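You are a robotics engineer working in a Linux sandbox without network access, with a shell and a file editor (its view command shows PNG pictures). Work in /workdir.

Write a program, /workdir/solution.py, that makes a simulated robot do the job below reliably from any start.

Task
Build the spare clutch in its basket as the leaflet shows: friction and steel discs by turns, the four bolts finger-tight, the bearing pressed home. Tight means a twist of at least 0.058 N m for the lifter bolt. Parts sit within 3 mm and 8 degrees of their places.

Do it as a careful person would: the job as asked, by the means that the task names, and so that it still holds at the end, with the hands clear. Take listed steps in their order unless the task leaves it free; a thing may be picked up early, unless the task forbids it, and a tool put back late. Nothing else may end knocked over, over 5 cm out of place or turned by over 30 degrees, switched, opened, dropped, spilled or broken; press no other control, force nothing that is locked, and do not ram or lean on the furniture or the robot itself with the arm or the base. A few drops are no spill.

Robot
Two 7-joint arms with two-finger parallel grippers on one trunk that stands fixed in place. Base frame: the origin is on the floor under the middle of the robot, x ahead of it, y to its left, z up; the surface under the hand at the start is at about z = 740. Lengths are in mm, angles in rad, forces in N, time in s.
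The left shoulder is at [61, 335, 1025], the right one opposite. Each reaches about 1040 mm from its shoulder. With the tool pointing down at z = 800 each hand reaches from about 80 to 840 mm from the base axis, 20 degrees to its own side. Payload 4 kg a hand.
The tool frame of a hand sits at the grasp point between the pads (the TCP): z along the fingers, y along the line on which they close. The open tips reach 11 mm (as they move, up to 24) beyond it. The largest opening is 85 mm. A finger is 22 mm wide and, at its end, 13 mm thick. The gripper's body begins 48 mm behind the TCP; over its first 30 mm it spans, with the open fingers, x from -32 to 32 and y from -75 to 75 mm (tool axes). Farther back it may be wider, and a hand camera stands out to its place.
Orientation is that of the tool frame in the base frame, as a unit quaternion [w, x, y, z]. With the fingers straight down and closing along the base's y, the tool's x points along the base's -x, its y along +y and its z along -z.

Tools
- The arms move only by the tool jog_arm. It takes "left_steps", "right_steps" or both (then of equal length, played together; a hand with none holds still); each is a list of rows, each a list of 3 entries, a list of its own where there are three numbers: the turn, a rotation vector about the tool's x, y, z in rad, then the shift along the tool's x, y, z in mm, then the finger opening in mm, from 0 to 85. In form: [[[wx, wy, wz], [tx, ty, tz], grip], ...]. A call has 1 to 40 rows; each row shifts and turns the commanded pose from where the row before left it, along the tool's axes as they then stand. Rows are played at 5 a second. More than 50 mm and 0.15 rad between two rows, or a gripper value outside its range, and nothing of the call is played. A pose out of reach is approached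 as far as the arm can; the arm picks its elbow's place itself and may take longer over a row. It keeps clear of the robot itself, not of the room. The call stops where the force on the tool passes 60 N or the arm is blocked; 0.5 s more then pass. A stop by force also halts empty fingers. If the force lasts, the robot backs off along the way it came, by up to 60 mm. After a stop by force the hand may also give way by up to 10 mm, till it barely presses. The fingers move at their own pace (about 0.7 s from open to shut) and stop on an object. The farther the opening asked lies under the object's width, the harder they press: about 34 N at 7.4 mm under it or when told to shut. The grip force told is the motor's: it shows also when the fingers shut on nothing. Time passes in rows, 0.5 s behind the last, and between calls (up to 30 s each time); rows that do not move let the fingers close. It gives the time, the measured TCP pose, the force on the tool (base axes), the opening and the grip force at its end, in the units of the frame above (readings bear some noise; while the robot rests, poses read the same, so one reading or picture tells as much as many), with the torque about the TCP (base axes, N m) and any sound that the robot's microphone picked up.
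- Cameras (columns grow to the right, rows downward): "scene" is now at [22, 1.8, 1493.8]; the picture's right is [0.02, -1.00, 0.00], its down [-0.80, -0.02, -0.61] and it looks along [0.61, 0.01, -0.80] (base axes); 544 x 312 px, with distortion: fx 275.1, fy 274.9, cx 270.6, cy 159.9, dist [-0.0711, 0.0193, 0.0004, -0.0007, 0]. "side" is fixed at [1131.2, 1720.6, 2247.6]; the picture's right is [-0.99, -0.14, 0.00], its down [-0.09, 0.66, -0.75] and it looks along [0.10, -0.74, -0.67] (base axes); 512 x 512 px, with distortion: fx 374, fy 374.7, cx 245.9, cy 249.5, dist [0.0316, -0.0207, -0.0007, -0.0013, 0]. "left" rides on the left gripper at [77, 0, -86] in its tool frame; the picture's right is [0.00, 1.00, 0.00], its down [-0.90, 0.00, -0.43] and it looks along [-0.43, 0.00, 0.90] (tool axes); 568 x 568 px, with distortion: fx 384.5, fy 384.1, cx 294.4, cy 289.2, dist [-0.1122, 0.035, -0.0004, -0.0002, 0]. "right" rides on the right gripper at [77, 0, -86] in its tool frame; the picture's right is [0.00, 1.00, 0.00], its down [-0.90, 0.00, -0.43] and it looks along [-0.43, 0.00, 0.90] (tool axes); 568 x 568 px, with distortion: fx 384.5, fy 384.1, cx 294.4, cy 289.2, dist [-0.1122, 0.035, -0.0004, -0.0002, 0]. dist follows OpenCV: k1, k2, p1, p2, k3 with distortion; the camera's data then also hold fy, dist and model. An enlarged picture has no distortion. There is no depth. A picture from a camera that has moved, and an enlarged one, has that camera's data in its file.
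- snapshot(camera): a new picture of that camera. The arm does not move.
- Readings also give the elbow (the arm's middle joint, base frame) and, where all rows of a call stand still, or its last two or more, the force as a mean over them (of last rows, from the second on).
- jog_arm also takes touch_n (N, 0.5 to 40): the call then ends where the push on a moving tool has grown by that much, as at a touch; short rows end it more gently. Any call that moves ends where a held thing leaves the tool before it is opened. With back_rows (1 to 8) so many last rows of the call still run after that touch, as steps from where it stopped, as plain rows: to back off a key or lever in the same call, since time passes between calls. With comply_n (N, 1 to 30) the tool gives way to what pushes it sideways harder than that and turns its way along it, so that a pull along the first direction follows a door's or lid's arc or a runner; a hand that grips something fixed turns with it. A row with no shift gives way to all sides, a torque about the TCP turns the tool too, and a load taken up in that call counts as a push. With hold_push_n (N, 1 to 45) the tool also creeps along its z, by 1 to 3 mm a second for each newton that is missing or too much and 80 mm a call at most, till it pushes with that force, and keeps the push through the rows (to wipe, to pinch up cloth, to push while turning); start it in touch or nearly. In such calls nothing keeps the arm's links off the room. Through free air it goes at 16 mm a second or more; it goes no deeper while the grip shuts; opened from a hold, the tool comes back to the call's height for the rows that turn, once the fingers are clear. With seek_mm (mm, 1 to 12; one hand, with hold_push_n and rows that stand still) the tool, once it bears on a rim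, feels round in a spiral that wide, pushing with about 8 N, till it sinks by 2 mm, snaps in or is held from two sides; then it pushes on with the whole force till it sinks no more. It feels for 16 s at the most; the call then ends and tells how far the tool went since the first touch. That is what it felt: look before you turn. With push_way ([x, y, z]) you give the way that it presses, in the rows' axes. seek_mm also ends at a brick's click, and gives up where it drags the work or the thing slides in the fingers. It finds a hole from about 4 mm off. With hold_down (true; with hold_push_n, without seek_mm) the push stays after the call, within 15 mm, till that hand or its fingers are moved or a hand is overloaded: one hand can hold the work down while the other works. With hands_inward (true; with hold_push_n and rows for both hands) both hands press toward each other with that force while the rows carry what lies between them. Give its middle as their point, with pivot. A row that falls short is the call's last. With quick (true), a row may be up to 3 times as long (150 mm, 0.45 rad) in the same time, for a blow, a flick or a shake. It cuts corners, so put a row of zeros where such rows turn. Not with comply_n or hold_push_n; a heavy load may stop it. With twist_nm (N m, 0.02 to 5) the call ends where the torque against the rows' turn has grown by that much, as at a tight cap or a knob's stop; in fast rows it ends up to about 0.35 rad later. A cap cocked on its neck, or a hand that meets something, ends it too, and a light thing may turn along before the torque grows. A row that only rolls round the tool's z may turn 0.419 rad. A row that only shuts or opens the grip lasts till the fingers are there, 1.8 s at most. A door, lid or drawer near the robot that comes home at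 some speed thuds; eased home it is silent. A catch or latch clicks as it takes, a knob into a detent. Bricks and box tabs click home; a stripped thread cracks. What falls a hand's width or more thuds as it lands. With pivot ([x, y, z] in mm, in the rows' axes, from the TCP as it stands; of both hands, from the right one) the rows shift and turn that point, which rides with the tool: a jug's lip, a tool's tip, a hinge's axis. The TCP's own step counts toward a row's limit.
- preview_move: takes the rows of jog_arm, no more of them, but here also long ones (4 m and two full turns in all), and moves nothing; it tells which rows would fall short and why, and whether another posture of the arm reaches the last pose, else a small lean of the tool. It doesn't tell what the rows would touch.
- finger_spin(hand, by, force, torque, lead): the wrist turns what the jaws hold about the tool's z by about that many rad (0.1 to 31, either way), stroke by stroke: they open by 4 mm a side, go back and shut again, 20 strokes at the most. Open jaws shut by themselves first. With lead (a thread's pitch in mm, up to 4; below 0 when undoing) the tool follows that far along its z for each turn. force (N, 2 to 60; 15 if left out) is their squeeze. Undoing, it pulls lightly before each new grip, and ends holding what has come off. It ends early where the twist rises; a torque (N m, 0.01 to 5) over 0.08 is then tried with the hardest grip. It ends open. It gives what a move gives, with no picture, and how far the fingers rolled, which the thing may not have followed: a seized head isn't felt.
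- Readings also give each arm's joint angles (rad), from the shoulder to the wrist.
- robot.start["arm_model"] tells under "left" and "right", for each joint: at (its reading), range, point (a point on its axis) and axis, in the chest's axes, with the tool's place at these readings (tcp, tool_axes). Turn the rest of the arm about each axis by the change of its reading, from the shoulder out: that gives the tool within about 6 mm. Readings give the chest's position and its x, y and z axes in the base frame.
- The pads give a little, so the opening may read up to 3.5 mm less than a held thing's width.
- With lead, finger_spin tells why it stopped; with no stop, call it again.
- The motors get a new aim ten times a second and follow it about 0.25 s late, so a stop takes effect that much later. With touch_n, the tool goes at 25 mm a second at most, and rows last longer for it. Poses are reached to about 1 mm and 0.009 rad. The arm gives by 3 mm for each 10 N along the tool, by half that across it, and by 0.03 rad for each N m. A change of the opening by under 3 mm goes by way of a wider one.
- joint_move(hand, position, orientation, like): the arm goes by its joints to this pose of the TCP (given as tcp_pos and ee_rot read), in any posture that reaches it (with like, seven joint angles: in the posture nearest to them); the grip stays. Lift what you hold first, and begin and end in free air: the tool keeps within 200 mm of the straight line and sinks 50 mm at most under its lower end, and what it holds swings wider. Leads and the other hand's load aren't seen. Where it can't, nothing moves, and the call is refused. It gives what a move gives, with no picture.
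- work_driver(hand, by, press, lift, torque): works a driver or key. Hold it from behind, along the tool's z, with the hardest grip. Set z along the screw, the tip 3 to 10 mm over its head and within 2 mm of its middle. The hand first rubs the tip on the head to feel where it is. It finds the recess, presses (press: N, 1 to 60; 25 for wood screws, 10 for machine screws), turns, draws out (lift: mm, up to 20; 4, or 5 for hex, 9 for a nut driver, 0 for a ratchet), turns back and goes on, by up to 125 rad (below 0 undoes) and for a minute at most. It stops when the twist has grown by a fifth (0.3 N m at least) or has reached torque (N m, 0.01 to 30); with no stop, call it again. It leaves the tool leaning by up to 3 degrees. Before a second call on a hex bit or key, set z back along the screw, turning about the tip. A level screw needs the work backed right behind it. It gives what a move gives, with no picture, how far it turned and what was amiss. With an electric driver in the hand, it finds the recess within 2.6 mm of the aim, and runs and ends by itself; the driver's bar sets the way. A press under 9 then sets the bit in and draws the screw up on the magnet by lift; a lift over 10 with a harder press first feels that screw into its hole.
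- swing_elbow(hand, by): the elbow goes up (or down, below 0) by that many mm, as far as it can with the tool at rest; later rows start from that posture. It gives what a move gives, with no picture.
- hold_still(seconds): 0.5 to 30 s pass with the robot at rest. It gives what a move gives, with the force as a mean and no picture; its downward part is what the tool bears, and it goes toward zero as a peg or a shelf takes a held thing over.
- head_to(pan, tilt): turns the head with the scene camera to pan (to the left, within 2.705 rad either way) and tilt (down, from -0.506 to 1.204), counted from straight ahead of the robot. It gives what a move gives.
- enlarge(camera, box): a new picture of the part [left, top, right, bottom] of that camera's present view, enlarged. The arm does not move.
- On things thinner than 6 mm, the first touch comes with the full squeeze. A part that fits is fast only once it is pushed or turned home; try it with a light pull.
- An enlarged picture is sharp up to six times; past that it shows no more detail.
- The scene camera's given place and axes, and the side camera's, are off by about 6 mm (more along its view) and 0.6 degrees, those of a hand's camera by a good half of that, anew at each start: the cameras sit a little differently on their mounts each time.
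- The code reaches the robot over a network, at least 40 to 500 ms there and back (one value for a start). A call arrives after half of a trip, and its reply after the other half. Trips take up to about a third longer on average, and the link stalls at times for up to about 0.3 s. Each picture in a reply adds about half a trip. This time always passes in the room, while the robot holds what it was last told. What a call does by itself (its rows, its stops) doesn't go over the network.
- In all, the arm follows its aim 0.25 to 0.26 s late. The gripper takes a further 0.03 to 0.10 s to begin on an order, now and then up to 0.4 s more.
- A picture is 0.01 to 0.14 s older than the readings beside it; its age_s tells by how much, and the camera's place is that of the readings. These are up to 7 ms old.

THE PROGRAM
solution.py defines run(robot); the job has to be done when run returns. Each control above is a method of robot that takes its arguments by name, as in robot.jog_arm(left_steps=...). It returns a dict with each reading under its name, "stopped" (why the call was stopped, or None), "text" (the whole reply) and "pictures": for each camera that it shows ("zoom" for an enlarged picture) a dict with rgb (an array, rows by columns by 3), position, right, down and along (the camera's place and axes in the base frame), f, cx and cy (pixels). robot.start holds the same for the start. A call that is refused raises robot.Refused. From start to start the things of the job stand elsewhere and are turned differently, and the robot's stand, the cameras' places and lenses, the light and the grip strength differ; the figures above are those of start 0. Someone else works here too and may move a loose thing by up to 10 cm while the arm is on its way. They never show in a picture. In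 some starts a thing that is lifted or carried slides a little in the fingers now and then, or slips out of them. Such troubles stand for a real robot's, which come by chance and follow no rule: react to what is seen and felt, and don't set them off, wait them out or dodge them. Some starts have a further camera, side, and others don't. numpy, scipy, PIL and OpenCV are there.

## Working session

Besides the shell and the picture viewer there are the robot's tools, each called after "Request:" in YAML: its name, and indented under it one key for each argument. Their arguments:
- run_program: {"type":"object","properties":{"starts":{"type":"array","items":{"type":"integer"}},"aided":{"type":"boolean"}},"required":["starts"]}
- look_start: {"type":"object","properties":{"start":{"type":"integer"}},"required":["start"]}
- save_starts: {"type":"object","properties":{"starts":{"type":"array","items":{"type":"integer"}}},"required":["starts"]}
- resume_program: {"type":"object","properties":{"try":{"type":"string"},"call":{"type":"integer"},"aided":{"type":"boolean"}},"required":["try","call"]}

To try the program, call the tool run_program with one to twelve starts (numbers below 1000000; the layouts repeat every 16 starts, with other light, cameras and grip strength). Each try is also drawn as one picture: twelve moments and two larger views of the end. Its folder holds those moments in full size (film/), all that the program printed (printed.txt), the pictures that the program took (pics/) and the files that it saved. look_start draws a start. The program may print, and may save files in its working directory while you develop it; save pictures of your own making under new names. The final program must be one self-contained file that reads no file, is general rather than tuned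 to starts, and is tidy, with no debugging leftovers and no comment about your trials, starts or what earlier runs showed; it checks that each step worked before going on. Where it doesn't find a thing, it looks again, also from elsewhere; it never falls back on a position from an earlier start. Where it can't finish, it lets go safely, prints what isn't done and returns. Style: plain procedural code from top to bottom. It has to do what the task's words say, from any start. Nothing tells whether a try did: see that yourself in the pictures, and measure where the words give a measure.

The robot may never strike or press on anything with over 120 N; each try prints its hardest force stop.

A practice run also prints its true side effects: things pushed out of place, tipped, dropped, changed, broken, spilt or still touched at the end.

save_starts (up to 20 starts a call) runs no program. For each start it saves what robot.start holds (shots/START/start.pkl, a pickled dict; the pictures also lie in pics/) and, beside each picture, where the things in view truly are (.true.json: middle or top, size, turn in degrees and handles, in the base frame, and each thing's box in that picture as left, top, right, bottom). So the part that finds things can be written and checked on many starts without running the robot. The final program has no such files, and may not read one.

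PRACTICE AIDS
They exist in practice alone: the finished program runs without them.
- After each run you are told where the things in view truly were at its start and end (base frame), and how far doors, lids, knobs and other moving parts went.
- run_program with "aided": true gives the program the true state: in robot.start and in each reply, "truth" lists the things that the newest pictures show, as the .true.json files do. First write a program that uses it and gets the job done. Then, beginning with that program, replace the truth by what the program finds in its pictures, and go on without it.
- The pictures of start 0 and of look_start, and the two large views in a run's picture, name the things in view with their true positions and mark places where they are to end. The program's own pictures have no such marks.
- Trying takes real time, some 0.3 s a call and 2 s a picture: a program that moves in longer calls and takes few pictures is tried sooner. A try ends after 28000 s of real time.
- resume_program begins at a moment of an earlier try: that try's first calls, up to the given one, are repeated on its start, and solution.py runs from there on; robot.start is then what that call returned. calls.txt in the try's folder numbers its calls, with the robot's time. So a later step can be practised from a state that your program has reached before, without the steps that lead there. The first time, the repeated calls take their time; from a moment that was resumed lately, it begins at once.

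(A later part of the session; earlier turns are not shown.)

Request:
run_program:
  starts: [136,137,138,139,140,141,142,143,144,145,146,150]
  aided: true

```text
start 136: the program ran to its end; ended at 2542 s after 1143 calls; force stops 0; side effects: none; picture: runs/028_start136/film.png
truly, at the start (base frame, mm): four-post plate middle [586.0, -110.0, 760.0], turned -101.0 degrees; friction disc middle [772.0, 393.0, 753.0], turned -68.0 degrees; plain steel disc middle [619.0, 436.0, 749.0], turned -91.0 degrees; friction disc middle [785.0, 245.0, 753.0], turned -62.0 degrees; plain steel disc middle [617.0, 253.0, 753.0], turned -92.0 degrees; friction disc middle [785.0, 100.0, 753.0], turned -56.0 degrees; clutch centre middle [720.0, -85.0, 752.0], turned -85.0 degrees; lifter plate middle [922.0, -230.0, 744.0], turned -77.0 degrees; clutch spring middle [748.0, -346.0, 756.0], turned -151.0 degrees; clutch spring middle [644.0, -420.0, 756.0], turned -59.0 degrees; clutch spring middle [531.0, 49.0, 756.0], turned 141.0 degrees; clutch spring middle [697.0, -222.0, 756.0], turned -148.0 degrees; lifter bolt middle [607.0, -225.0, 751.0], turned 0.0 degrees; lifter bolt middle [751.0, -216.0, 751.0], turned 155.0 degrees; lifter bolt middle [539.0, -275.0, 751.0], turned 17.0 degrees; lifter bolt middle [627.0, -376.0, 751.0], turned 67.0 degrees
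truly, at the end (base frame, mm): four-post plate middle [635.0, 70.0, 798.0], turned -93.0 degrees; friction disc middle [635.0, 70.0, 793.0], turned -91.0 degrees; plain steel disc middle [635.0, 69.0, 791.0], turned -170.0 degrees; friction disc middle [635.0, 70.0, 789.0], turned -46.0 degrees; plain steel disc middle [635.0, 70.0, 786.0], turned -95.0 degrees; friction disc middle [635.0, 70.0, 784.0], turned -46.0 degrees; clutch centre middle [635.0, 70.0, 796.0], turned -92.0 degrees; lifter plate middle [635.0, 69.0, 819.0], turned -93.0 degrees; clutch spring middle [616.0, 51.0, 804.0], turned -128.0 degrees; clutch spring middle [653.0, 50.0, 804.0], turned -33.0 degrees; clutch spring middle [655.0, 88.0, 804.0], turned 107.0 degrees; clutch spring middle [617.0, 90.0, 804.0], turned -78.0 degrees; lifter bolt middle [655.0, 88.0, 822.0], turned 48.0 degrees; lifter bolt middle [617.0, 90.0, 822.0], turned 170.0 degrees; lifter bolt middle [615.0, 52.0, 822.0], turned 81.0 degrees; lifter bolt middle [654.0, 50.0, 822.0], turned 130.0 degrees
729 Trying again: the right arm was stopped on its way (stopped (right hand): the held thing left the tool; the commanded pose is now the measured one).
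2538 The clutch is built.

start 137: the program ran to its end; ended at 2279 s after 946 calls; force stops 0; side effects: none; picture: runs/028_start137/film.png
truly, at the start (base frame, mm): four-post plate middle [414.0, -99.0, 760.0], turned 179.0 degrees; friction disc middle [608.0, 404.0, 753.0], turned -69.0 degrees; plain steel disc middle [415.0, 390.0, 753.0], turned -90.0 degrees; friction disc middle [585.0, 245.0, 753.0], turned -62.0 degrees; plain steel disc middle [423.0, 237.0, 753.0], turned -85.0 degrees; friction disc middle [585.0, 100.0, 753.0], turned -56.0 degrees; clutch centre middle [585.0, -106.0, 752.0], turned 75.0 degrees; lifter plate middle [578.0, -426.0, 744.0], turned -136.0 degrees; clutch spring middle [468.0, -210.0, 756.0], turned -163.0 degrees; clutch spring middle [411.0, -274.0, 756.0], turned 12.0 degrees; clutch spring middle [378.0, -403.0, 756.0], turned -75.0 degrees; clutch spring middle [693.0, -266.0, 756.0], turned -116.0 degrees; lifter bolt middle [353.0, -227.0, 751.0], turned -50.0 degrees; lifter bolt middle [341.0, -275.0, 751.0], turned -48.0 degrees; lifter bolt middle [535.0, -331.0, 751.0], turned -26.0 degrees; lifter bolt middle [427.0, -240.0, 751.0], turned -20.0 degrees
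truly, at the end (base frame, mm): four-post plate middle [435.0, 70.0, 798.0], turned 174.0 degrees; friction disc middle [435.0, 70.0, 793.0], turned -134.0 degrees; plain steel disc middle [435.0, 70.0, 791.0], turned -87.0 degrees; friction disc middle [435.0, 70.0, 788.0], turned -44.0 degrees; plain steel disc middle [435.0, 70.0, 786.0], turned -83.0 degrees; friction disc middle [435.0, 70.0, 784.0], turned -44.0 degrees; clutch centre middle [435.0, 70.0, 796.0], turned 86.0 degrees; lifter plate middle [435.0, 69.0, 819.0], turned -95.0 degrees; clutch spring middle [456.0, 87.0, 804.0], turned -152.0 degrees; clutch spring middle [417.0, 90.0, 804.0], turned 59.0 degrees; clutch spring middle [452.0, 49.0, 804.0], turned 35.0 degrees; clutch spring middle [414.0, 52.0, 804.0], turned -98.0 degrees; lifter bolt middle [456.0, 87.0, 822.0], turned 131.0 degrees; lifter bolt middle [414.0, 53.0, 822.0], turned 49.0 degrees; lifter bolt middle [452.0, 49.0, 822.0], turned -48.0 degrees; lifter bolt middle [418.0, 91.0, 822.0], turned -43.0 degrees
676 Trying again: the fingers hold 0 mm instead of 72 mm.
2275 The clutch is built.

start 138: the program ran to its end; ended at 2168 s after 792 calls; force stops 0; side effects: none; picture: runs/028_start138/film.png
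truly, at the start (base frame, mm): four-post plate middle [353.0, -110.0, 760.0], turned -87.0 degrees; friction disc middle [497.0, 422.0, 751.0], turned -63.0 degrees; plain steel disc middle [285.0, 403.0, 753.0], turned -86.0 degrees; friction disc middle [485.0, 245.0, 753.0], turned -62.0 degrees; plain steel disc middle [313.0, 219.0, 753.0], turned -89.0 degrees; friction disc middle [485.0, 100.0, 753.0], turned -56.0 degrees; clutch centre middle [488.0, -103.0, 752.0], turned -1.0 degrees; lifter plate middle [636.0, -212.0, 744.0], turned 146.0 degrees; clutch spring middle [250.0, -227.0, 756.0], turned -98.0 degrees; clutch spring middle [570.0, -251.0, 756.0], turned 9.0 degrees; clutch spring middle [287.0, -370.0, 756.0], turned 127.0 degrees; clutch spring middle [235.0, 94.0, 756.0], turned 152.0 degrees; lifter bolt middle [351.0, -292.0, 751.0], turned 124.0 degrees; lifter bolt middle [359.0, -241.0, 751.0], turned -139.0 degrees; lifter bolt middle [315.0, -221.0, 751.0], turned 48.0 degrees; orange ball bearing middle [418.0, -238.0, 744.0], turned -67.0 degrees
truly, at the end (base frame, mm): four-post plate middle [335.0, 70.0, 798.0], turned -95.0 degrees; friction disc middle [335.0, 70.0, 793.0], turned -136.0 degrees; plain steel disc middle [335.0, 70.0, 791.0], turned -116.0 degrees; friction disc middle [335.0, 70.0, 789.0], turned -136.0 degrees; plain steel disc middle [336.0, 70.0, 786.0], turned -89.0 degrees; friction disc middle [335.0, 70.0, 784.0], turned -46.0 degrees; clutch centre middle [335.0, 70.0, 796.0], turned -4.0 degrees; lifter plate middle [335.0, 69.0, 819.0], turned 174.0 degrees; clutch spring middle [318.0, 90.0, 804.0], turned 28.0 degrees; clutch spring middle [353.0, 49.0, 804.0], turned 31.0 degrees; clutch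 spring middle [314.0, 52.0, 804.0], turned 169.0 degrees; clutch spring middle [356.0, 87.0, 804.0], turned 133.0 degrees; lifter bolt middle [352.0, 49.0, 822.0], turned -177.0 degrees; lifter bolt middle [356.0, 87.0, 822.0], turned 56.0 degrees; lifter bolt middle [314.0, 52.0, 822.0], turned -101.0 degrees; lifter bolt middle [318.0, 90.0, 822.0], turned -1.0 degrees
2164 The clutch is built.

start 139: the program ran to its end; ended at 2303 s after 974 calls; force stops 0; side effects: none; picture: runs/028_start139/film.png
truly, at the start (base frame, mm): four-post plate middle [477.0, -106.0, 760.0], turned -77.0 degrees; friction disc middle [661.0, 388.0, 753.0], turned -69.0 degrees; plain steel disc middle [459.0, 388.0, 753.0], turned -86.0 degrees; friction disc middle [635.0, 245.0, 753.0], turned -62.0 degrees; plain steel disc middle [471.0, 234.0, 753.0], turned -88.0 degrees; friction disc middle [635.0, 100.0, 753.0], turned -56.0 degrees; clutch centre middle [625.0, -83.0, 752.0], turned -102.0 degrees; lifter plate middle [633.0, -216.0, 744.0], turned -85.0 degrees; clutch spring middle [573.0, -189.0, 756.0], turned -40.0 degrees; clutch spring middle [570.0, -425.0, 756.0], turned -27.0 degrees; clutch spring middle [552.0, -269.0, 756.0], turned 79.0 degrees; clutch spring middle [633.0, -300.0, 756.0], turned 132.0 degrees; lifter bolt middle [507.0, -201.0, 751.0], turned -72.0 degrees; lifter bolt middle [415.0, -400.0, 751.0], turned -42.0 degrees; lifter bolt middle [617.0, -430.0, 751.0], turned -49.0 degrees; lifter bolt middle [427.0, -202.0, 751.0], turned 142.0 degrees
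truly, at the end (base frame, mm): four-post plate middle [485.0, 70.0, 798.0], turned -93.0 degrees; friction disc middle [486.0, 70.0, 793.0], turned -135.0 degrees; plain steel disc middle [485.0, 70.0, 791.0], turned -101.0 degrees; friction disc middle [485.0, 70.0, 784.0], turned -46.0 degrees; plain steel disc middle [486.0, 70.0, 787.0], turned -100.0 degrees; friction disc middle [485.0, 70.0, 789.0], turned -45.0 degrees; clutch centre middle [485.0, 70.0, 796.0], turned -93.0 degrees; lifter plate middle [485.0, 70.0, 819.0], turned -94.0 degrees; clutch spring middle [505.0, 88.0, 804.0], turned -43.0 degrees; clutch spring middle [465.0, 52.0, 804.0], turned 89.0 degrees; clutch spring middle [468.0, 90.0, 804.0], turned 133.0 degrees; lifter bolt middle [505.0, 88.0, 822.0], turned -16.0 degrees; lifter bolt middle [503.0, 50.0, 822.0], turned 87.0 degrees; lifter bolt middle [465.0, 52.0, 822.0], turned -48.0 degrees; lifter bolt middle [467.0, 91.0, 822.0], turned -148.0 degrees; orange ball bearing middle [485.0, 70.0, 822.0], turned 154.0 degrees
200 Trying again: the right hand was stopped as it rose (stopped in row 6 (right hand): the held thing left the tool; the commanded pose is now the measured one).
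658 Trying again: the right arm was stopped on its way (stopped (right hand): the held thing left the tool; the commanded pose is now the measured one).
2299 The clutch is built.

start 140: the program ran to its end; ended at 2390 s after 820 calls; force stops 0; side effects: none; picture: runs/028_start140/film.png
truly, at the start (base frame, mm): four-post plate middle [496.0, -165.0, 760.0], turned -99.0 degrees; friction disc middle [673.0, 335.0, 751.0], turned -68.0 degrees; plain steel disc middle [524.0, 272.0, 753.0], turned -89.0 degrees; friction disc middle [685.0, 145.0, 753.0], turned -62.0 degrees; plain steel disc middle [516.0, 136.0, 753.0], turned -90.0 degrees; friction disc middle [685.0, 0.0, 753.0], turned -56.0 degrees; clutch centre middle [662.0, -193.0, 752.0], turned -89.0 degrees; lifter plate middle [709.0, -437.0, 744.0], turned -144.0 degrees; clutch spring middle [520.0, -306.0, 756.0], turned 18.0 degrees; clutch spring middle [488.0, -459.0, 756.0], turned -171.0 degrees; clutch spring middle [758.0, -270.0, 756.0], turned -109.0 degrees; clutch spring middle [614.0, -502.0, 756.0], turned -149.0 degrees; lifter bolt middle [578.0, -243.0, 751.0], turned 174.0 degrees; lifter bolt middle [470.0, -272.0, 751.0], turned -164.0 degrees; lifter bolt middle [599.0, -366.0, 751.0], turned -171.0 degrees; lifter bolt middle [595.0, -415.0, 757.0], turned -90.0 degrees
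truly, at the end (base frame, mm): four-post plate middle [535.0, -30.0, 798.0], turned -95.0 degrees; friction disc middle [535.0, -30.0, 793.0], turned -91.0 degrees; plain steel disc middle [535.0, -30.0, 791.0], turned -77.0 degrees; friction disc middle [535.0, -30.0, 789.0], turned -46.0 degrees; plain steel disc middle [535.0, -29.0, 786.0], turned -90.0 degrees; friction disc middle [535.0, -30.0, 784.0], turned -46.0 degrees; clutch centre middle [535.0, -30.0, 796.0], turned -93.0 degrees; lifter plate middle [535.0, -30.0, 819.0], turned -95.0 degrees; clutch spring middle [555.0, -13.0, 804.0], turned -7.0 degrees; clutch spring middle [515.0, -48.0, 804.0], turned -173.0 degrees; clutch spring middle [518.0, -10.0, 804.0], turned -96.0 degrees; clutch spring middle [553.0, -51.0, 804.0], turned -145.0 degrees; lifter bolt middle [518.0, -9.0, 822.0], turned 133.0 degrees; lifter bolt middle [556.0, -12.0, 822.0], turned -56.0 degrees; lifter bolt middle [515.0, -48.0, 822.0], turned -100.0 degrees; lifter bolt middle [553.0, -51.0, 822.0], turned -47.0 degrees
2385 The clutch is built.

start 141: the program ran to its end; ended at 2425 s after 1127 calls; force stops 0; side effects: none; picture: runs/028_start141/film.png
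truly, at the start (base frame, mm): four-post plate middle [473.0, -112.0, 760.0], turned 15.0 degrees; friction disc middle [700.0, 395.0, 753.0], turned -68.0 degrees; plain steel disc middle [514.0, 388.0, 753.0], turned -82.0 degrees; friction disc middle [685.0, 245.0, 753.0], turned -62.0 degrees; plain steel disc middle [522.0, 249.0, 753.0], turned -87.0 degrees; friction disc middle [685.0, 100.0, 753.0], turned -56.0 degrees; clutch centre middle [691.0, -73.0, 752.0], turned -103.0 degrees; lifter plate middle [687.0, -261.0, 744.0], turned 20.0 degrees; clutch spring middle [481.0, -254.0, 756.0], turned 151.0 degrees; clutch spring middle [575.0, -209.0, 756.0], turned 165.0 degrees; clutch spring middle [501.0, -213.0, 756.0], turned -66.0 degrees; clutch spring middle [582.0, -440.0, 756.0], turned 30.0 degrees; lifter bolt middle [519.0, -410.0, 751.0], turned -53.0 degrees; lifter bolt middle [457.0, -359.0, 751.0], turned 177.0 degrees; lifter bolt middle [616.0, -287.0, 751.0], turned 115.0 degrees; lifter bolt middle [685.0, -182.0, 751.0], turned 36.0 degrees
truly, at the end (base frame, mm): four-post plate middle [535.0, 70.0, 798.0], turned -3.0 degrees; friction disc middle [535.0, 70.0, 793.0], turned -136.0 degrees; plain steel disc middle [535.0, 70.0, 791.0], turned -81.0 degrees; friction disc middle [535.0, 70.0, 789.0], turned -46.0 degrees; plain steel disc middle [535.0, 71.0, 786.0], turned -104.0 degrees; friction disc middle [535.0, 70.0, 784.0], turned -46.0 degrees; clutch centre middle [535.0, 70.0, 796.0], turned -92.0 degrees; lifter plate middle [535.0, 69.0, 819.0], turned 86.0 degrees; clutch spring middle [515.0, 51.0, 804.0], turned 161.0 degrees; clutch spring middle [517.0, 89.0, 804.0], turned 157.0 degrees; clutch spring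 middle [555.0, 88.0, 804.0], turned -4.0 degrees; clutch spring middle [553.0, 50.0, 804.0], turned 86.0 degrees; lifter bolt middle [515.0, 52.0, 822.0], turned 9.0 degrees; lifter bolt middle [553.0, 49.0, 822.0], turned -33.0 degrees; lifter bolt middle [517.0, 90.0, 822.0], turned 125.0 degrees; lifter bolt middle [555.0, 88.0, 822.0], turned 166.0 degrees
738 Trying again: the right arm was stopped on its way (stopped (right hand): the held thing left the tool; the commanded pose is now the measured one).
855 Trying again: the right hand was stopped as it rose (stopped in row 3 (right hand): the held thing left the tool; the commanded pose is now the measured one).
2422 The clutch is built.

start 142: the program ran to its end; ended at 2463 s after 1146 calls; force stops 0; side effects: none; picture: runs/028_start142/film.png
truly, at the start (base frame, mm): four-post plate middle [525.0, -151.0, 760.0], turned -72.0 degrees; friction disc middle [685.0, 340.0, 753.0], turned -68.0 degrees; plain steel disc middle [523.0, 375.0, 752.0], turned -90.0 degrees; friction disc middle [685.0, 195.0, 753.0], turned -62.0 degrees; plain steel disc middle [517.0, 245.0, 753.0], turned -84.0 degrees; friction disc middle [685.0, 50.0, 753.0], turned -56.0 degrees; clutch centre middle [683.0, -117.0, 752.0], turned -100.0 degrees; lifter plate middle [725.0, -254.0, 744.0], turned 78.0 degrees; clutch spring middle [616.0, -253.0, 756.0], turned 40.0 degrees; clutch spring middle [594.0, -472.0, 756.0], turned 109.0 degrees; clutch spring middle [818.0, -360.0, 756.0], turned 144.0 degrees; clutch spring middle [531.0, -411.0, 756.0], turned 73.0 degrees; lifter bolt middle [505.0, -337.0, 751.0], turned -126.0 degrees; lifter bolt middle [537.0, -304.0, 751.0],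 turned -160.0 degrees; lifter bolt middle [555.0, -365.0, 757.0], turned -90.0 degrees; lifter bolt middle [742.0, -393.0, 751.0], turned 65.0 degrees
truly, at the end (base frame, mm): four-post plate middle [535.0, 20.0, 798.0], turned -94.0 degrees; friction disc middle [535.0, 20.0, 793.0], turned -89.0 degrees; plain steel disc middle [535.0, 20.0, 791.0], turned -153.0 degrees; friction disc middle [535.0, 20.0, 788.0], turned -44.0 degrees; plain steel disc middle [536.0, 20.0, 786.0], turned -84.0 degrees; friction disc middle [535.0, 20.0, 784.0], turned -44.0 degrees; clutch centre middle [535.0, 20.0, 796.0], turned -93.0 degrees; lifter plate middle [534.0, 19.0, 819.0], turned 86.0 degrees; clutch spring middle [555.0, 37.0, 804.0], turned 83.0 degrees; clutch spring middle [553.0, -1.0, 804.0], turned 88.0 degrees; clutch spring middle [515.0, 1.0, 804.0], turned 164.0 degrees; lifter bolt middle [517.0, 40.0, 822.0], turned -83.0 degrees; lifter bolt middle [555.0, 37.0, 822.0], turned -58.0 degrees; lifter bolt middle [514.0, 2.0, 822.0], turned -94.0 degrees; lifter bolt middle [553.0, -1.0, 822.0], turned 80.0 degrees; orange ball bearing middle [534.0, 19.0, 821.0], turned -171.0 degrees
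2364 Trying again: the right arm was stopped on its way (stopped (right hand): the held thing left the tool; the commanded pose is now the measured one).
2459 The clutch is built.

start 143: the program ran to its end; ended at 2095 s after 817 calls; force stops 0; side effects: none; picture: runs/028_start143/film.png
truly, at the start (base frame, mm): four-post plate middle [455.0, -130.0, 760.0], turned -104.0 degrees; friction disc middle [659.0, 417.0, 750.0], turned -75.0 degrees; plain steel disc middle [467.0, 436.0, 749.0], turned -96.0 degrees; friction disc middle [618.0, 245.0, 753.0], turned -61.0 degrees; plain steel disc middle [457.0, 235.0, 753.0], turned -92.0 degrees; friction disc middle [635.0, 100.0, 753.0], turned -56.0 degrees; clutch centre middle [643.0, -68.0, 752.0], turned -75.0 degrees; lifter plate middle [663.0, -309.0, 744.0], turned 101.0 degrees; clutch spring middle [448.0, -42.0, 756.0], turned 176.0 degrees; clutch spring middle [661.0, -382.0, 756.0], turned -150.0 degrees; clutch spring middle [697.0, -169.0, 756.0], turned -130.0 degrees; clutch spring middle [765.0, -206.0, 756.0], turned 119.0 degrees; lifter bolt middle [473.0, -223.0, 751.0], turned -43.0 degrees; lifter bolt middle [438.0, -392.0, 751.0], turned 79.0 degrees; lifter bolt middle [603.0, -233.0, 751.0], turned 48.0 degrees; lifter bolt middle [550.0, -334.0, 756.0], turned -162.0 degrees
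truly, at the end (base frame, mm): four-post plate middle [485.0, 70.0, 798.0], turned -93.0 degrees; friction disc middle [485.0, 70.0, 793.0], turned -135.0 degrees; plain steel disc middle [485.0, 70.0, 791.0], turned 173.0 degrees; friction disc middle [485.0, 70.0, 789.0], turned -45.0 degrees; plain steel disc middle [485.0, 69.0, 786.0], turned -79.0 degrees; friction disc middle [485.0, 70.0, 784.0], turned -46.0 degrees; clutch centre middle [485.0, 70.0, 796.0], turned -92.0 degrees; lifter plate middle [484.0, 69.0, 819.0], turned 177.0 degrees; clutch spring middle [505.0, 88.0, 804.0], turned -114.0 degrees; clutch spring middle [503.0, 50.0, 804.0], turned -152.0 degrees; clutch spring middle [467.0, 90.0, 804.0], turned -120.0 degrees; clutch spring middle [465.0, 51.0, 804.0], turned 158.0 degrees; lifter bolt middle [467.0, 90.0, 822.0], turned -22.0 degrees; lifter bolt middle [465.0, 52.0, 822.0], turned 131.0 degrees; lifter bolt middle [505.0, 88.0, 822.0], turned 147.0 degrees; lifter bolt middle [503.0, 50.0, 822.0], turned -52.0 degrees
2091 Stopped: a bolt does not come tight. Not done: bolts tight, bearing pressed home.

start 144: the program ran to its end; ended at 2512 s after 1272 calls; force stops 0; side effects: none; picture: runs/028_start144/film.png
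truly, at the start (base frame, mm): four-post plate middle [485.0, -167.0, 760.0], turned -17.0 degrees; friction disc middle [685.0, 340.0, 753.0], turned -68.0 degrees; plain steel disc middle [509.0, 388.0, 749.0], turned -80.0 degrees; friction disc middle [685.0, 195.0, 753.0], turned -62.0 degrees; plain steel disc middle [506.0, 178.0, 753.0], turned -91.0 degrees; friction disc middle [685.0, 50.0, 753.0], turned -56.0 degrees; clutch centre middle [643.0, -123.0, 752.0], turned 21.0 degrees; lifter plate middle [786.0, -278.0, 744.0], turned -130.0 degrees; clutch spring middle [492.0, -268.0, 756.0], turned -57.0 degrees; clutch spring middle [682.0, -256.0, 756.0], turned 116.0 degrees; clutch spring middle [434.0, -307.0, 756.0], turned 55.0 degrees; clutch spring middle [707.0, -408.0, 756.0], turned 109.0 degrees; lifter bolt middle [424.0, -397.0, 751.0], turned 94.0 degrees; lifter bolt middle [505.0, -428.0, 751.0], turned 153.0 degrees; lifter bolt middle [640.0, -391.0, 751.0], turned 147.0 degrees; lifter bolt middle [582.0, -275.0, 751.0], turned 124.0 degrees
truly, at the end (base frame, mm): four-post plate middle [535.0, 20.0, 798.0], turned -3.0 degrees; friction disc middle [535.0, 20.0, 793.0], turned -91.0 degrees; plain steel disc middle [536.0, 20.0, 791.0], turned -167.0 degrees; friction disc middle [535.0, 20.0, 789.0], turned -45.0 degrees; plain steel disc middle [535.0, 20.0, 786.0], turned -78.0 degrees; friction disc middle [535.0, 20.0, 784.0], turned -46.0 degrees; clutch centre middle [535.0, 20.0, 796.0], turned -1.0 degrees; lifter plate middle [535.0, 19.0, 819.0], turned -93.0 degrees; clutch spring middle [554.0, -1.0, 804.0], turned 180.0 degrees; clutch spring middle [555.0, 38.0, 804.0], turned 95.0 degrees; clutch spring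 middle [517.0, 39.0, 804.0], turned 156.0 degrees; clutch spring middle [516.0, 1.0, 804.0], turned 75.0 degrees; lifter bolt middle [517.0, 39.0, 822.0], turned -174.0 degrees; lifter bolt middle [553.0, 0.0, 822.0], turned -108.0 degrees; lifter bolt middle [515.0, 1.0, 822.0], turned 169.0 degrees; lifter bolt middle [555.0, 38.0, 822.0], turned -113.0 degrees
509 Trying again: the right arm was stopped on its way (stopped (right hand): the held thing left the tool; the commanded pose is now the measured one).
2508 The clutch is built.

start 145: the program ran to its end; ended at 2259 s after 973 calls; force stops 0; side effects: none; picture: runs/028_start145/film.png
truly, at the start (base frame, mm): four-post plate middle [561.0, -162.0, 760.0], turned -104.0 degrees; friction disc middle [749.0, 392.0, 753.0], turned -68.0 degrees; plain steel disc middle [567.0, 373.0, 753.0], turned -91.0 degrees; friction disc middle [735.0, 245.0, 753.0], turned -62.0 degrees; plain steel disc middle [565.0, 250.0, 753.0], turned -90.0 degrees; friction disc middle [735.0, 100.0, 753.0], turned -56.0 degrees; clutch centre middle [713.0, -61.0, 752.0], turned 170.0 degrees; lifter plate middle [743.0, -257.0, 744.0], turned 119.0 degrees; clutch spring middle [873.0, -366.0, 756.0], turned 41.0 degrees; clutch spring middle [473.0, -41.0, 756.0], turned -124.0 degrees; clutch spring middle [699.0, -376.0, 756.0], turned -153.0 degrees; clutch spring middle [524.0, -364.0, 756.0], turned -82.0 degrees; lifter bolt middle [557.0, -458.0, 751.0], turned 62.0 degrees; lifter bolt middle [651.0, -379.0, 751.0], turned 42.0 degrees; lifter bolt middle [724.0, -165.0, 751.0], turned 8.0 degrees; lifter bolt middle [648.0, -158.0, 751.0], turned -150.0 degrees
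truly, at the end (base frame, mm): four-post plate middle [585.0, 70.0, 798.0], turned -94.0 degrees; friction disc middle [585.0, 70.0, 793.0], turned -134.0 degrees; plain steel disc middle [585.0, 70.0, 791.0], turned -90.0 degrees; friction disc middle [585.0, 70.0, 784.0], turned -44.0 degrees; plain steel disc middle [585.0, 71.0, 787.0], turned -90.0 degrees; friction disc middle [585.0, 70.0, 789.0], turned -44.0 degrees; clutch centre middle [585.0, 70.0, 796.0], turned 175.0 degrees; lifter plate middle [585.0, 70.0, 819.0], turned 176.0 degrees; clutch spring middle [606.0, 88.0, 804.0], turned -87.0 degrees; clutch spring middle [565.0, 53.0, 804.0], turned -155.0 degrees; clutch spring middle [568.0, 91.0, 804.0], turned -26.0 degrees; lifter bolt middle [565.0, 53.0, 822.0], turned -174.0 degrees; lifter bolt middle [603.0, 50.0, 822.0], turned 71.0 degrees; lifter bolt middle [606.0, 88.0, 822.0], turned 153.0 degrees; lifter bolt middle [568.0, 91.0, 822.0], turned -70.0 degrees; orange ball bearing middle [585.0, 70.0, 822.0], turned 61.0 degrees
215 Trying again: the left hand was stopped as it rose (stopped in row 5 (left hand): the held thing left the tool; the commanded pose is now the measured one).
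822 Trying again: the bolt is not where it was.
909 Trying again: the bolt has slipped.
2254 The clutch is built.

start 146: the program ran to its end; ended at 2304 s after 895 calls; force stops 0; side effects: none; picture: runs/028_start146/film.png
truly, at the start (base frame, mm): four-post plate middle [432.0, -104.0, 760.0], turned -82.0 degrees; friction disc middle [585.0, 390.0, 753.0], turned -68.0 degrees; plain steel disc middle [417.0, 386.0, 753.0], turned -96.0 degrees; friction disc middle [585.0, 245.0, 753.0], turned -62.0 degrees; plain steel disc middle [416.0, 251.0, 753.0], turned -89.0 degrees; friction disc middle [585.0, 100.0, 753.0], turned -56.0 degrees; clutch centre middle [575.0, -96.0, 752.0], turned -108.0 degrees; lifter plate middle [506.0, -428.0, 744.0], turned 48.0 degrees; clutch spring middle [510.0, -193.0, 756.0], turned 86.0 degrees; clutch spring middle [379.0, -250.0, 756.0], turned 124.0 degrees; clutch spring middle [327.0, 1.0, 756.0], turned -59.0 degrees; clutch spring middle [634.0, -267.0, 756.0], turned 81.0 degrees; lifter bolt middle [319.0, -176.0, 751.0], turned 85.0 degrees; lifter bolt middle [376.0, -291.0, 751.0], turned -175.0 degrees; lifter bolt middle [460.0, -212.0, 751.0], turned 1.0 degrees; lifter bolt middle [547.0, -189.0, 751.0], turned -154.0 degrees
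truly, at the end (base frame, mm): four-post plate middle [435.0, 70.0, 798.0], turned -95.0 degrees; friction disc middle [435.0, 70.0, 793.0], turned -91.0 degrees; plain steel disc middle [435.0, 69.0, 791.0], turned -98.0 degrees; friction disc middle [435.0, 70.0, 789.0], turned -46.0 degrees; plain steel disc middle [435.0, 70.0, 786.0], turned -91.0 degrees; friction disc middle [435.0, 70.0, 784.0], turned -46.0 degrees; clutch centre middle [435.0, 70.0, 796.0], turned -93.0 degrees; lifter plate middle [435.0, 69.0, 819.0], turned 85.0 degrees; clutch spring middle [417.0, 90.0, 804.0], turned 115.0 degrees; clutch spring middle [414.0, 52.0, 804.0], turned 147.0 degrees; clutch spring middle [455.0, 87.0, 804.0], turned -113.0 degrees; clutch spring middle [452.0, 49.0, 804.0], turned 112.0 degrees; lifter bolt middle [455.0, 87.0, 822.0], turned -102.0 degrees; lifter bolt middle [452.0, 49.0, 822.0], turned -122.0 degrees; lifter bolt middle [417.0, 91.0, 822.0], turned 10.0 degrees; lifter bolt middle [414.0, 52.0, 822.0], turned -164.0 degrees
520 Trying again: the fingers hold 0 mm instead of 26 mm.
2300 The clutch is built.

start 150: the program ran to its end; ended at 1187 s after 554 calls; force stops 0; side effects: cl bolt4 on the floor; picture: runs/028_start150/film.png
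truly, at the start (base frame, mm): four-post plate middle [572.0, -211.0, 760.0], turned 72.0 degrees; friction disc middle [735.0, 290.0, 753.0], turned -68.0 degrees; plain steel disc middle [564.0, 301.0, 753.0], turned -88.0 degrees; friction disc middle [735.0, 145.0, 753.0], turned -62.0 degrees; plain steel disc middle [536.0, 119.0, 748.0], turned -90.0 degrees; friction disc middle [735.0, 0.0, 753.0], turned -56.0 degrees; clutch centre middle [739.0, -179.0, 752.0], turned -111.0 degrees; lifter plate middle [695.0, -301.0, 744.0], turned -146.0 degrees; clutch spring middle [556.0, -518.0, 756.0], turned -115.0 degrees; clutch spring middle [476.0, -109.0, 756.0], turned 9.0 degrees; clutch spring middle [684.0, -462.0, 756.0], turned -70.0 degrees; clutch spring middle [567.0, -334.0, 756.0], turned -152.0 degrees; lifter bolt middle [510.0, -369.0, 751.0], turned -64.0 degrees; lifter bolt middle [618.0, -316.0, 751.0], turned 7.0 degrees; lifter bolt middle [684.0, -366.0, 751.0], turned 22.0 degrees; lifter bolt middle [705.0, -326.0, 750.0], turned -77.0 degrees
truly, at the end (base frame, mm): four-post plate middle [585.0, -30.0, 798.0], turned 93.0 degrees; friction disc middle [585.0, -30.0, 793.0], turned -90.0 degrees; plain steel disc middle [585.0, -29.0, 791.0], turned -90.0 degrees; friction disc middle [585.0, -30.0, 789.0], turned -45.0 degrees; plain steel disc middle [585.0, -29.0, 787.0], turned -136.0 degrees; friction disc middle [585.0, -30.0, 784.0], turned -46.0 degrees; clutch centre middle [585.0, -30.0, 796.0], turned -87.0 degrees; lifter plate middle [585.0, -30.0, 820.0], turned -87.0 degrees; clutch spring middle [605.0, -47.0, 804.0], turned -64.0 degrees; clutch spring middle [603.0, -9.0, 804.0], turned -20.0 degrees;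 clutch spring middle [567.0, -50.0, 804.0], turned -67.0 degrees; clutch spring middle [564.0, -12.0, 804.0], turned -135.0 degrees; lifter bolt middle [565.0, -12.0, 827.0], turned -105.0 degrees; lifter bolt middle [603.0, -9.0, 828.0], turned 47.0 degrees; lifter bolt middle [567.0, -50.0, 828.0], turned 34.0 degrees; lifter bolt middle [274.0, -25.0, 7.0], turned -70.0 degrees
710 Trying again: the right arm was stopped on its way (stopped (right hand): the held thing left the tool; the commanded pose is now the measured one).
1169 Stopped: no bolt is to be seen. Not done: bolts set, bolts tight, bearing pressed home.
```

```bash
cd /workdir; for r in runs/028_*; do echo "## $r"; grep -h "SNUG\|SPIN\|resting_twist -> 6" $r/log.txt | awk '/resting/{t=$4; next} /SPIN/{printf "S%s%s ", $4, substr($5,1,1); next} {gsub(/[(),]|np\.|_/,""); printf "[%s%s %s F%s %s] ", $4, substr($5,1,1), t, substr($6,2), $7; t="-"}'; echo; grep -c HEARD $r/log.txt; done
```

```text
## runs/028_start136
S2049T S1992T S2085T S1660T [10T 0.123 F28 w10.8] [105T 0.058 F28 w11.3] [65F 0.055 F28 w10.9] [25F 0.050 F29 w11.2] [15F 0.057 F29 w10.9] [15T 0.080 F29 w11.0] [95T 0.058 F28 w11.2] [5T 0.138 F29 w10.6] [10T 0.130 F28 w10.2] [20T 0.080 F29 w11.2] [15F 0.057 F28 w10.9] [25T 0.045 F29 w11.2] [10T 0.130 F28 w10.9] [10T 0.125 F29 w11.1] [20F 0.055 F29 w11.3] [20F 0.048 F29 w11.1] [20T 0.070 F29 w11.1] [20T 0.065 F29 w11.1] 
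1
## runs/028_start137
S1894T S1590T S2010T S2011T [85T 0.147 F33 w10.4] [120T 0.147 F32 w10.5] [105T 0.080 F33 w11.1] [100T 0.158 F33 w10.5] [10T 0.158 F33 w10.7] [5T 0.160 F32 w10.3] [10T 0.083 F33 w11.0] [10T 0.152 F32 w10.8] 
1
## runs/028_start138
S1989T S2033T S2105T S1670T [10T 0.147 F38 w10.1] [60T 0.163 F38 w10.2] [85T 0.088 F38 w10.9] [85T 0.062 F38 w11.2] [10T 0.162 F38 w10.9] [5T 0.177 F37 w10.5] [15T 0.090 F38 w10.7] [10T 0.073 F37 w10.3] 
1
## runs/028_start139
S2048T S2018T S2069T S1672T [50T 0.183 F35 w10.2] [70T 0.063 F36 w11.0] [75T 0.088 F36 w11.3] [75T 0.078 F36 w11.0] [5T 0.167 F36 w10.6] [45T 0.203 F36 w10.7] [10T 0.083 F36 w10.2] [35T 0.065 F36 w11.3] [5T 0.170 F36 w10.1] [10T 0.205 F35 w10.3] [20T 0.078 F36 w11.0] [15T 0.080 F36 w11.0] 
2
## runs/028_start140
S1988T S2040T S2032T S1683T [10T 0.165 F41 w10.1] [50T 0.185 F41 w10.3] [90T 0.097 F40 w10.9] [105T 0.097 F41 w11.1] [10T 0.197 F41 w10.2] [10T 0.185 F40 w10.4] [15T 0.093 F41 w10.9] [20T 0.102 F41 w11.2] 
1
## runs/028_start141
S1544T S2027T S2110T S2047T [115T 0.115 F24 w10.3] [95F 0.055 F23 w11.0] [25F 0.038 F24 w11.4] [15T 0.073 F23 w10.9] [80F 0.047 F23 w11.4] [10T 0.077 F24 w10.6] [85F 0.042 F24 w11.0] [10F 0.055 F24 w11.2] [15F 0.047 F24 w11.3] [10F 0.052 F24 w10.9] [20T 0.052 F23 w11.3] [5T 0.122 F24 w10.2] [15T 0.122 F24 w10.4] [20T 0.070 F24 w11.2] [20T 0.062 F24 w11.2] 
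1
## runs/028_start142
S2062T S1991T S2097T S1673T [20T 0.060 F25 w11.3] [95F 0.053 F24 w10.9] [20T 0.053 F24 w11.4] [50T 0.053 F25 w11.0] [80F 0.053 F26 w11.0] [25F 0.030 F25 w11.3] [20F 0.047 F25 w11.0] [15T 0.062 F25 w10.9] [5T 0.110 F25 w10.4] [20T 0.125 F24 w10.4] [20F 0.048 F25 w11.1] [15T 0.063 F25 w10.9] [15T 0.067 F24 w11.1] [5T 0.122 F24 w10.5] [5T 0.125 F24 w10.3] [20F 0.053 F25 w11.1] [20T 0.067 F24 w11.1] [20F 0.053 F25 w11.5] [10T 0.060 F25 w10.9] 
0
## runs/028_start143
S2023T S2021T S2089T S1728T [30T 0.085 F20 w10.5] [85F 0.033 F19 w11.0] [15F 0.040 F20 w10.9] [15T 0.062 F20 w11.2] [45F 0.043 F20 w11.0] [20F 0.057 F20 w11.0] [15F 0.040 F20 w11.0] [20F 0.055 F20 w11.1] [20F 0.052 F20 w11.4] 
0
## runs/028_start144
S1530T S1964T S2058T S2042T [110T 0.113 F22 w10.1] [90T 0.050 F22 w11.0] [65F 0.045 F22 w11.1] [15F 0.047 F22 w11.2] [10T 0.060 F22 w11.0] [65F 0.032 F21 w10.9] [20F 0.055 F21 w11.2] [20T 0.042 F22 w11.1] [5T 0.093 F22 w10.6] [30T 0.083 F22 w11.3] [15F 0.035 F22 w11.1] [20F 0.042 F22 w11.4] [10F 0.055 F21 w10.9] [10T 0.063 F22 w10.9] [20T 0.058 F22 w11.0] [10T 0.097 F22 w10.8] [5T 0.110 F21 w10.5] [10T 0.067 F22 w11.0] [20F 0.037 F22 w11.1] [20T 0.048 F22 w11.1] 
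1
## runs/028_start145
S2038T S1972T S2039T S1666T [20T 0.130 F28 w10.7] [75T 0.062 F29 w11.3] [60T 0.067 F28 w11.2] [80T 0.090 F29 w11.3] [5T 0.162 F29 w10.4] [45T 0.063 F29 w11.0] [25T 0.065 F30 w11.1] [35T 0.058 F29 w11.3] [5T 0.158 F29 w10.4] [10T 0.145 F29 w10.3] [5T 0.065 F29 w10.9] [20T 0.070 F29 w11.5] 
1
## runs/028_start146
S1991T S2042T S2089T S1710T [5T 0.168 F40 w10.4] [75T 0.160 F39 w10.5] [100T 0.093 F40 w11.4] [120F - F40 w10.6] [15T 0.102 F40 w11.2] [5T 0.145 F40 w10.7] [5T 0.202 F40 w10.3] [20T 0.077 F39 w11.3] [15T 0.078 F40 w11.3] 
1
## runs/028_start150

1
```

```bash
cd /workdir; grep -n "^== call\|PRINT\|TROUBLE" runs/028_start150/log.txt | tail -22; grep -n "^== call\|PRINT\|TROUBLE" runs/028_start143/log.txt | tail -12; cat tools/lg.sh
```

```text
130:== call 84 t201 cpu43 install STEEL
168:== call 106 t251 cpu55 install FRICTION
205:== call 128 t292 cpu64 install STEEL
242:== call 149 t338 cpu75 install FRICTION
282:== call 173 t384 cpu83 install CENTRE
321:== call 195 t423 cpu88 install SPRING
360:== call 217 t464 cpu92 install SPRING
397:== call 237 t501 cpu95 install SPRING
435:== call 258 t542 cpu98 install SPRING
473:== call 279 t580 cpu101 install LIFTER
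542:== call 319 t678 cpu131 true_up 
543:== call 319 t678 cpu131 install BOLT
564:  TROUBLE in travel the right arm was stopped on its way (stopped (right hand): the held thing left the tool; the commanded pose is now the measured one)
565:PRINT Trying again: the right arm was stopped on its way (stopped (right hand): the held thing left the tool; the commanded pose is now the measured one).
618:== call 364 t786 cpu153 true_up 
619:== call 364 t786 cpu153 install BOLT
657:== call 386 t824 cpu158 true_up 
672:== call 397 t840 cpu158 install BOLT
716:== call 422 t881 cpu162 true_up 
717:== call 422 t881 cpu162 install BOLT
910:  TROUBLE in find no bolt is to be seen
911:PRINT Stopped: no bolt is to be seen. Not done: bolts set, bolts tight, bearing pressed home.
631:== call 368 t831 cpu161 install BOLT
666:== call 388 t874 cpu169 true_up 
667:== call 388 t874 cpu169 install BOLT
704:== call 409 t919 cpu179 tighten 
725:== call 422 t1106 cpu181 tighten 
746:== call 435 t1284 cpu182 tighten 
768:== call 449 t1471 cpu183 tighten 
790:== call 463 t1637 cpu184 tighten 
822:== call 504 t1693 cpu186 tighten 
926:== call 632 t1860 cpu189 tighten 
1072:  TROUBLE in tighten a bolt does not come tight
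1073:PRINT Stopped: a bolt does not come tight. Not done: bolts tight, bearing pressed home.
#!/bin/sh
# lg.sh run fromcall tocall
awk -v a=$2 -v b=$3 '{ if ($1 ~ /^[0-9]+$/) n=$1; if ($1=="==") n=$3+0.5; if (n>=a && n<=b) print }' /workdir/runs/$1/log.txt | grep -v "likeness" | sed 's/stopped in row/row/; s/the force on the tool changed by as much as was asked/touch/; s/ (left hand)//; s/ (right hand)//; s/^  *//' | cut -c1-${4:-190}
```

```bash
cd /workdir; f() { awk '/^== call.*tighten/{n++} n>=A && n<=B' A=$2 B=$3 runs/$1/log.txt | awk '/ jog /{printf " |%s %s", $8, $10; next} /resting_twist/{printf " %s", $4; next} /best_turn/{printf "\n   %s %s %s\n", $7,$(NF-1),$(NF-2); next} /SNUG/{printf "\n SNUG %s %s\n",$4,$5} /^== call/{print}'; }; f 028_start140 5 12; f 028_start143 5 8
```

```text
== call 427 t1716 cpu131 tighten 
 |h-112 w23.9/0
   h10.9 y-52.0 833.0]
 |h-49 w23.9/0 |h-49 w23.9/0 |h-49 w10.2/40 |h-54 w10.2/41 -0.005 |h-59 w10.1/41 0.235 0.165
 SNUG (10, np.True_)
 |h-59 w20.0/0 |h-59 w20.0/0
   h10.2 y-54.0 833.0]
== call 450 t1760 cpu132 tighten 
 |h7 w24.0/0
   h5.2 y-54.0 833.0]
 |h5 w24.0/0 |h5 w24.0/0 |h5 w10.1/41 |h0 w10.1/41 0.020 |h-5 w10.1/40 -0.015 |h-10 w10.1/41 0.020 |h-15 w10.1/41 0.035 |h-20 w10.1/41 0.010 |h-25 w10.1/41 0.020 |h-30 w10.1/41 0.050 |h-35 w10.1/41 0.055 |h-40 w10.1/41 0.090 |h-44 w10.3/41 0.260 0.185
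 SNUG (50, np.True_)
 |h-45 w20.2/0 |h-45 w20.2/0
   h-32.5 y-99.0 833.0]
== call 497 t1837 cpu133 tighten 
 |h-19 w23.7/0
   h-21.7 y-140.0 833.0]
 |h-22 w23.7/0 |h-22 w23.7/0 |h-22 w10.1/40 |h-27 w10.1/41 0.060 |h-31 w10.1/41 0.065 |h-36 w10.1/41 0.060 |h-41 w10.1/41 0.035 |h-47 w10.1/41 0.060 |h-51 w10.1/41 0.060 |h-56 w10.1/41 0.055 |h-61 w10.1/40 0.045 |h-66 w10.1/41 0.035 |h-71 w10.1/41 0.065 |h-76 w10.1/41 0.075 |h-81 w10.7/41 0.095 |h-86 w10.7/41 0.055 |h-91 w10.7/41 0.085 |h-96 w10.7/41 0.090 |h-101 w10.7/41 0.140 0.098 |h-106 w10.7/41 0.115 0.108 |h-111 w10.9/41 0.090 0.097
 SNUG (90, np.True_)
 |h-112 w20.3/0 |h-112 w20.3/0
   h-39.1 y136.0 833.0]
== call 580 t1970 cpu134 tighten 
 |h-16 w24.2/0
   h-15.3 y45.0 833.0]
 |h-15 w24.2/0 |h-15 w24.2/0 |h-15 w10.1/41 |h-20 w10.1/41 0.030 |h-25 w10.1/41 0.045 |h-30 w10.1/41 0.065 |h-35 w10.1/41 0.025 |h-40 w10.1/41 0.050 |h-45 w10.1/41 0.060 |h-50 w10.1/40 0.065 |h-55 w10.1/41 0.080 |h-60 w10.1/41 0.060 |h-65 w10.1/41 0.080 |h-70 w10.1/41 0.070 |h-75 w10.1/41 0.050 |h-80 w10.5/41 0.075 |h-85 w10.5/41 0.075 |h-90 w10.5/41 0.095 |h-95 w10.5/40 0.080 |h-100 w10.5/41 0.090 |h-105 w10.5/40 0.095 |h-110 w10.7/41 0.105 |h-115 w10.7/41 0.110 0.095 |h-120 w11.1/40 0.110 0.097
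 SNUG (105, np.True_)
 |h-121 w19.4/0 |h-121 w19.4/0
   h-42.1 y-43.0 833.0]
== call 666 t2110 cpu136 tighten 
 |h-52 w23.6/0
   h8.8 y-55.0 833.0]
 |h9 w23.6/0 |h9 w23.6/0 |h9 w10.1/41 |h4 w10.1/40 0.100 |h-1 w10.2/41 0.220 0.197
 SNUG (10, np.True_)
 |h-1 w20.0/0 |h-1 w20.0/0
   h8.1 y-56.0 833.0]
== call 689 t2152 cpu136 tighten 
 |h-34 w23.9/0
   h-33.7 y-100.0 833.0]
 |h-34 w23.9/0 |h-34 w23.9/0 |h-34 w10.1/41 |h-39 w10.1/40 0.010 |h-43 w10.4/41 0.220 0.185
 SNUG (10, np.True_)
 |h-44 w20.0/0 |h-44 w20.0/0
   h-32.9 y-100.0 833.0]
== call 713 t2192 cpu138 tighten 
 |h-40 w24.0/0
   h-42.1 y136.0 833.0]
 |h18 w24.0/0 |h18 w24.0/0 |h18 w10.0/41 |h14 w10.0/41 0.105 |h8 w10.4/41 0.105 |h4 w10.9/40 0.100 0.093
 SNUG (15, np.True_)
 |h3 w20.4/0 |h3 w20.4/0
   h-46.5 y133.0 833.0]
== call 739 t2237 cpu139 tighten 
 |h17 w24.5/0
   h-44.1 y-43.0 833.0]
 |h16 w24.2/0 |h16 w24.2/0 |h16 w10.1/41 |h11 w10.2/41 0.120 0.095 |h6 w10.8/42 0.135 0.110 |h1 w10.8/41 0.110 0.095 |h-4 w11.2/41 0.090 0.102
 SNUG (20, np.True_)
 |h-4 w19.4/0 |h-4 w19.4/0
   h-45.7 y-47.0 833.0]
== call 786 t2313 cpu140 true_up 
== call 786 t2313 cpu140 install BEARING
 |h120 w41.5/0
   h0.9 l0.0) h0.9
 |h121 w41.5/0 |h121 w41.5/0 |h121 w28.1/40 |h121 w28.1/39 |h175 w28.1/39 |h175 w33.7/0 |h175 w33.7/0
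   h-4.9 l1.0) h-4.9
== call 807 t2364 cpu146 press_home 
 |h160 w0.0/33 |h160 w0.0/33 |h160 w0.0/33 |h160 w0.0/31 |h160 w0.0/34 |h160 w0.0/33 |h160 w50.4/0
   h-4.7 l0.9) h-4.7
== call 463 t1637 cpu184 tighten 
 |h-136 w24.0/0
   h-9.2 y168.0 833.0]
 |h-69 w24.0/0 |h-69 w24.0/0 |h-69 w10.2/20 |h-74 w10.2/20 -0.020 |h-79 w10.2/20 -0.010 |h-84 w10.2/20 0.005 |h-89 w10.2/20 -0.020 |h-94 w10.5/20 0.080 0.077 |h-99 w10.5/20 0.110 0.085
 SNUG (30, np.True_)
 |h-99 w20.1/0 |h-99 w20.1/0
   h-28.8 y148.0 833.0]
== call 504 t1693 cpu186 tighten 
 |h-25 w24.4/0
   h33.7 y-145.0 833.0]
 |h-26 w24.4/0 |h-26 w24.4/0 |h-26 w10.2/20 |h-31 w10.2/20 -0.005 |h-36 w10.2/20 0.015 |h-41 w10.2/20 0.005 |h-46 w10.2/20 -0.005 |h-51 w10.2/20 0.035 |h-56 w10.2/20 0.015 |h-61 w10.2/20 0.000 |h-66 w10.2/20 0.010 |h-71 w10.2/19 0.030 |h-76 w10.2/20 -0.005 |h-81 w10.2/20 0.020 |h-86 w10.2/20 0.025 |h-91 w10.6/20 0.020 |h-96 w10.6/20 0.050 |h-101 w10.6/20 0.015 |h-106 w10.6/20 0.055 |h-111 w11.0/20 0.050 0.033
 SNUG (85, np.False_)
 |h-111 w19.6/0 |h-111 w19.6/0
   h19.5 y138.0 833.0]
 |h-41 w23.7/0
   h17.9 y138.0 833.0]
 |h18 w23.7/0 |h18 w23.7/0 |h18 w10.0/20 |h13 w10.3/19 0.025 |h8 w10.3/20 0.035 |h3 w10.9/20 0.065 0.040
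 SNUG (15, np.False_)
 |h3 w19.5/0 |h3 w19.5/0
   h14.8 y133.0 833.0]
 |h15 w23.8/0
   h12.2 y133.0 833.0]
 |h12 w23.8/0 |h12 w23.8/0 |h12 w10.2/20 |h7 w10.4/20 0.040 |h2 w10.7/19 0.060 0.045 |h-3 w11.2/20 0.050 0.062
 SNUG (15, np.True_)
 |h-3 w20.2/0 |h-3 w20.2/0
   h12.9 y131.0 833.0]
== call 632 t1860 cpu189 tighten 
 |h20 w23.7/0
   h-41.4 y17.0 833.0]
 |h19 w23.4/0 |h19 w23.4/0 |h19 w9.9/20 |h14 w9.9/20 0.025 |h9 w10.5/20 0.020 |h4 w10.5/20 0.045 |h-1 w10.5/19 0.040 |h-6 w10.5/20 0.060 0.032 |h-11 w10.5/20 0.040 |h-16 w10.5/20 0.045 |h-21 w10.8/20 0.035 |h-26 w11.0/20 0.040 0.043
 SNUG (45, np.False_)
 |h-26 w19.9/0 |h-26 w19.9/0
   h-67.3 y-11.0 833.0]
 |h-7 w24.2/0
   h-70.7 y-11.0 833.0]
 |h-11 w24.2/0 |h-11 w24.2/0 |h-11 w10.1/20 |h-15 w10.4/19 0.050 |h-21 w10.4/20 0.050 |h-26 w10.6/20 0.065 0.045 |h-30 w11.0/20 0.040 0.057
 SNUG (20, np.False_)
 |h-30 w19.9/0 |h-30 w19.9/0
   h-73.3 y-15.0 833.0]
 |h-13 w23.9/0
   h-74.2 y-15.0 833.0]
 |h-14 w23.9/0 |h-14 w23.9/0 |h-14 w10.1/20 |h-19 w10.3/20 0.050 |h-24 w10.3/20 0.055 |h-29 w11.0/20 0.035 0.040
 SNUG (15, np.False_)
 |h-29 w19.4/0 |h-29 w19.4/0
   h-76.0 y-18.0 833.0]
 |h-16 w23.5/0
   h-76.8 y-18.0 833.0]
 |h-17 w23.5/0 |h-17 w23.5/0 |h-17 w10.0/19 |h-22 w10.1/20 0.065 0.043 |h-26 w10.8/20 0.075 0.032 |h-32 w10.8/19 0.050 |h-37 w11.1/20 0.060 0.055
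 SNUG (20, np.False_)
 |h-37 w19.9/0 |h-37 w19.9/0
   h-78.6 y-20.0 833.0]
 |h-19 w24.2/0
   h-78.4 y-20.0 833.0]
 |h-19 w24.2/0 |h-19 w24.2/0 |h-18 w10.0/20 |h-23 w10.4/20 0.050 |h-28 w10.4/19 0.040 |h-33 w10.7/20 0.040 |h-38 w11.4/20 0.050 0.052
 SNUG (20, np.False_)
 |h-38 w19.9/0 |h-38 w19.9/0
   h-78.8 y-22.0 833.0]
```

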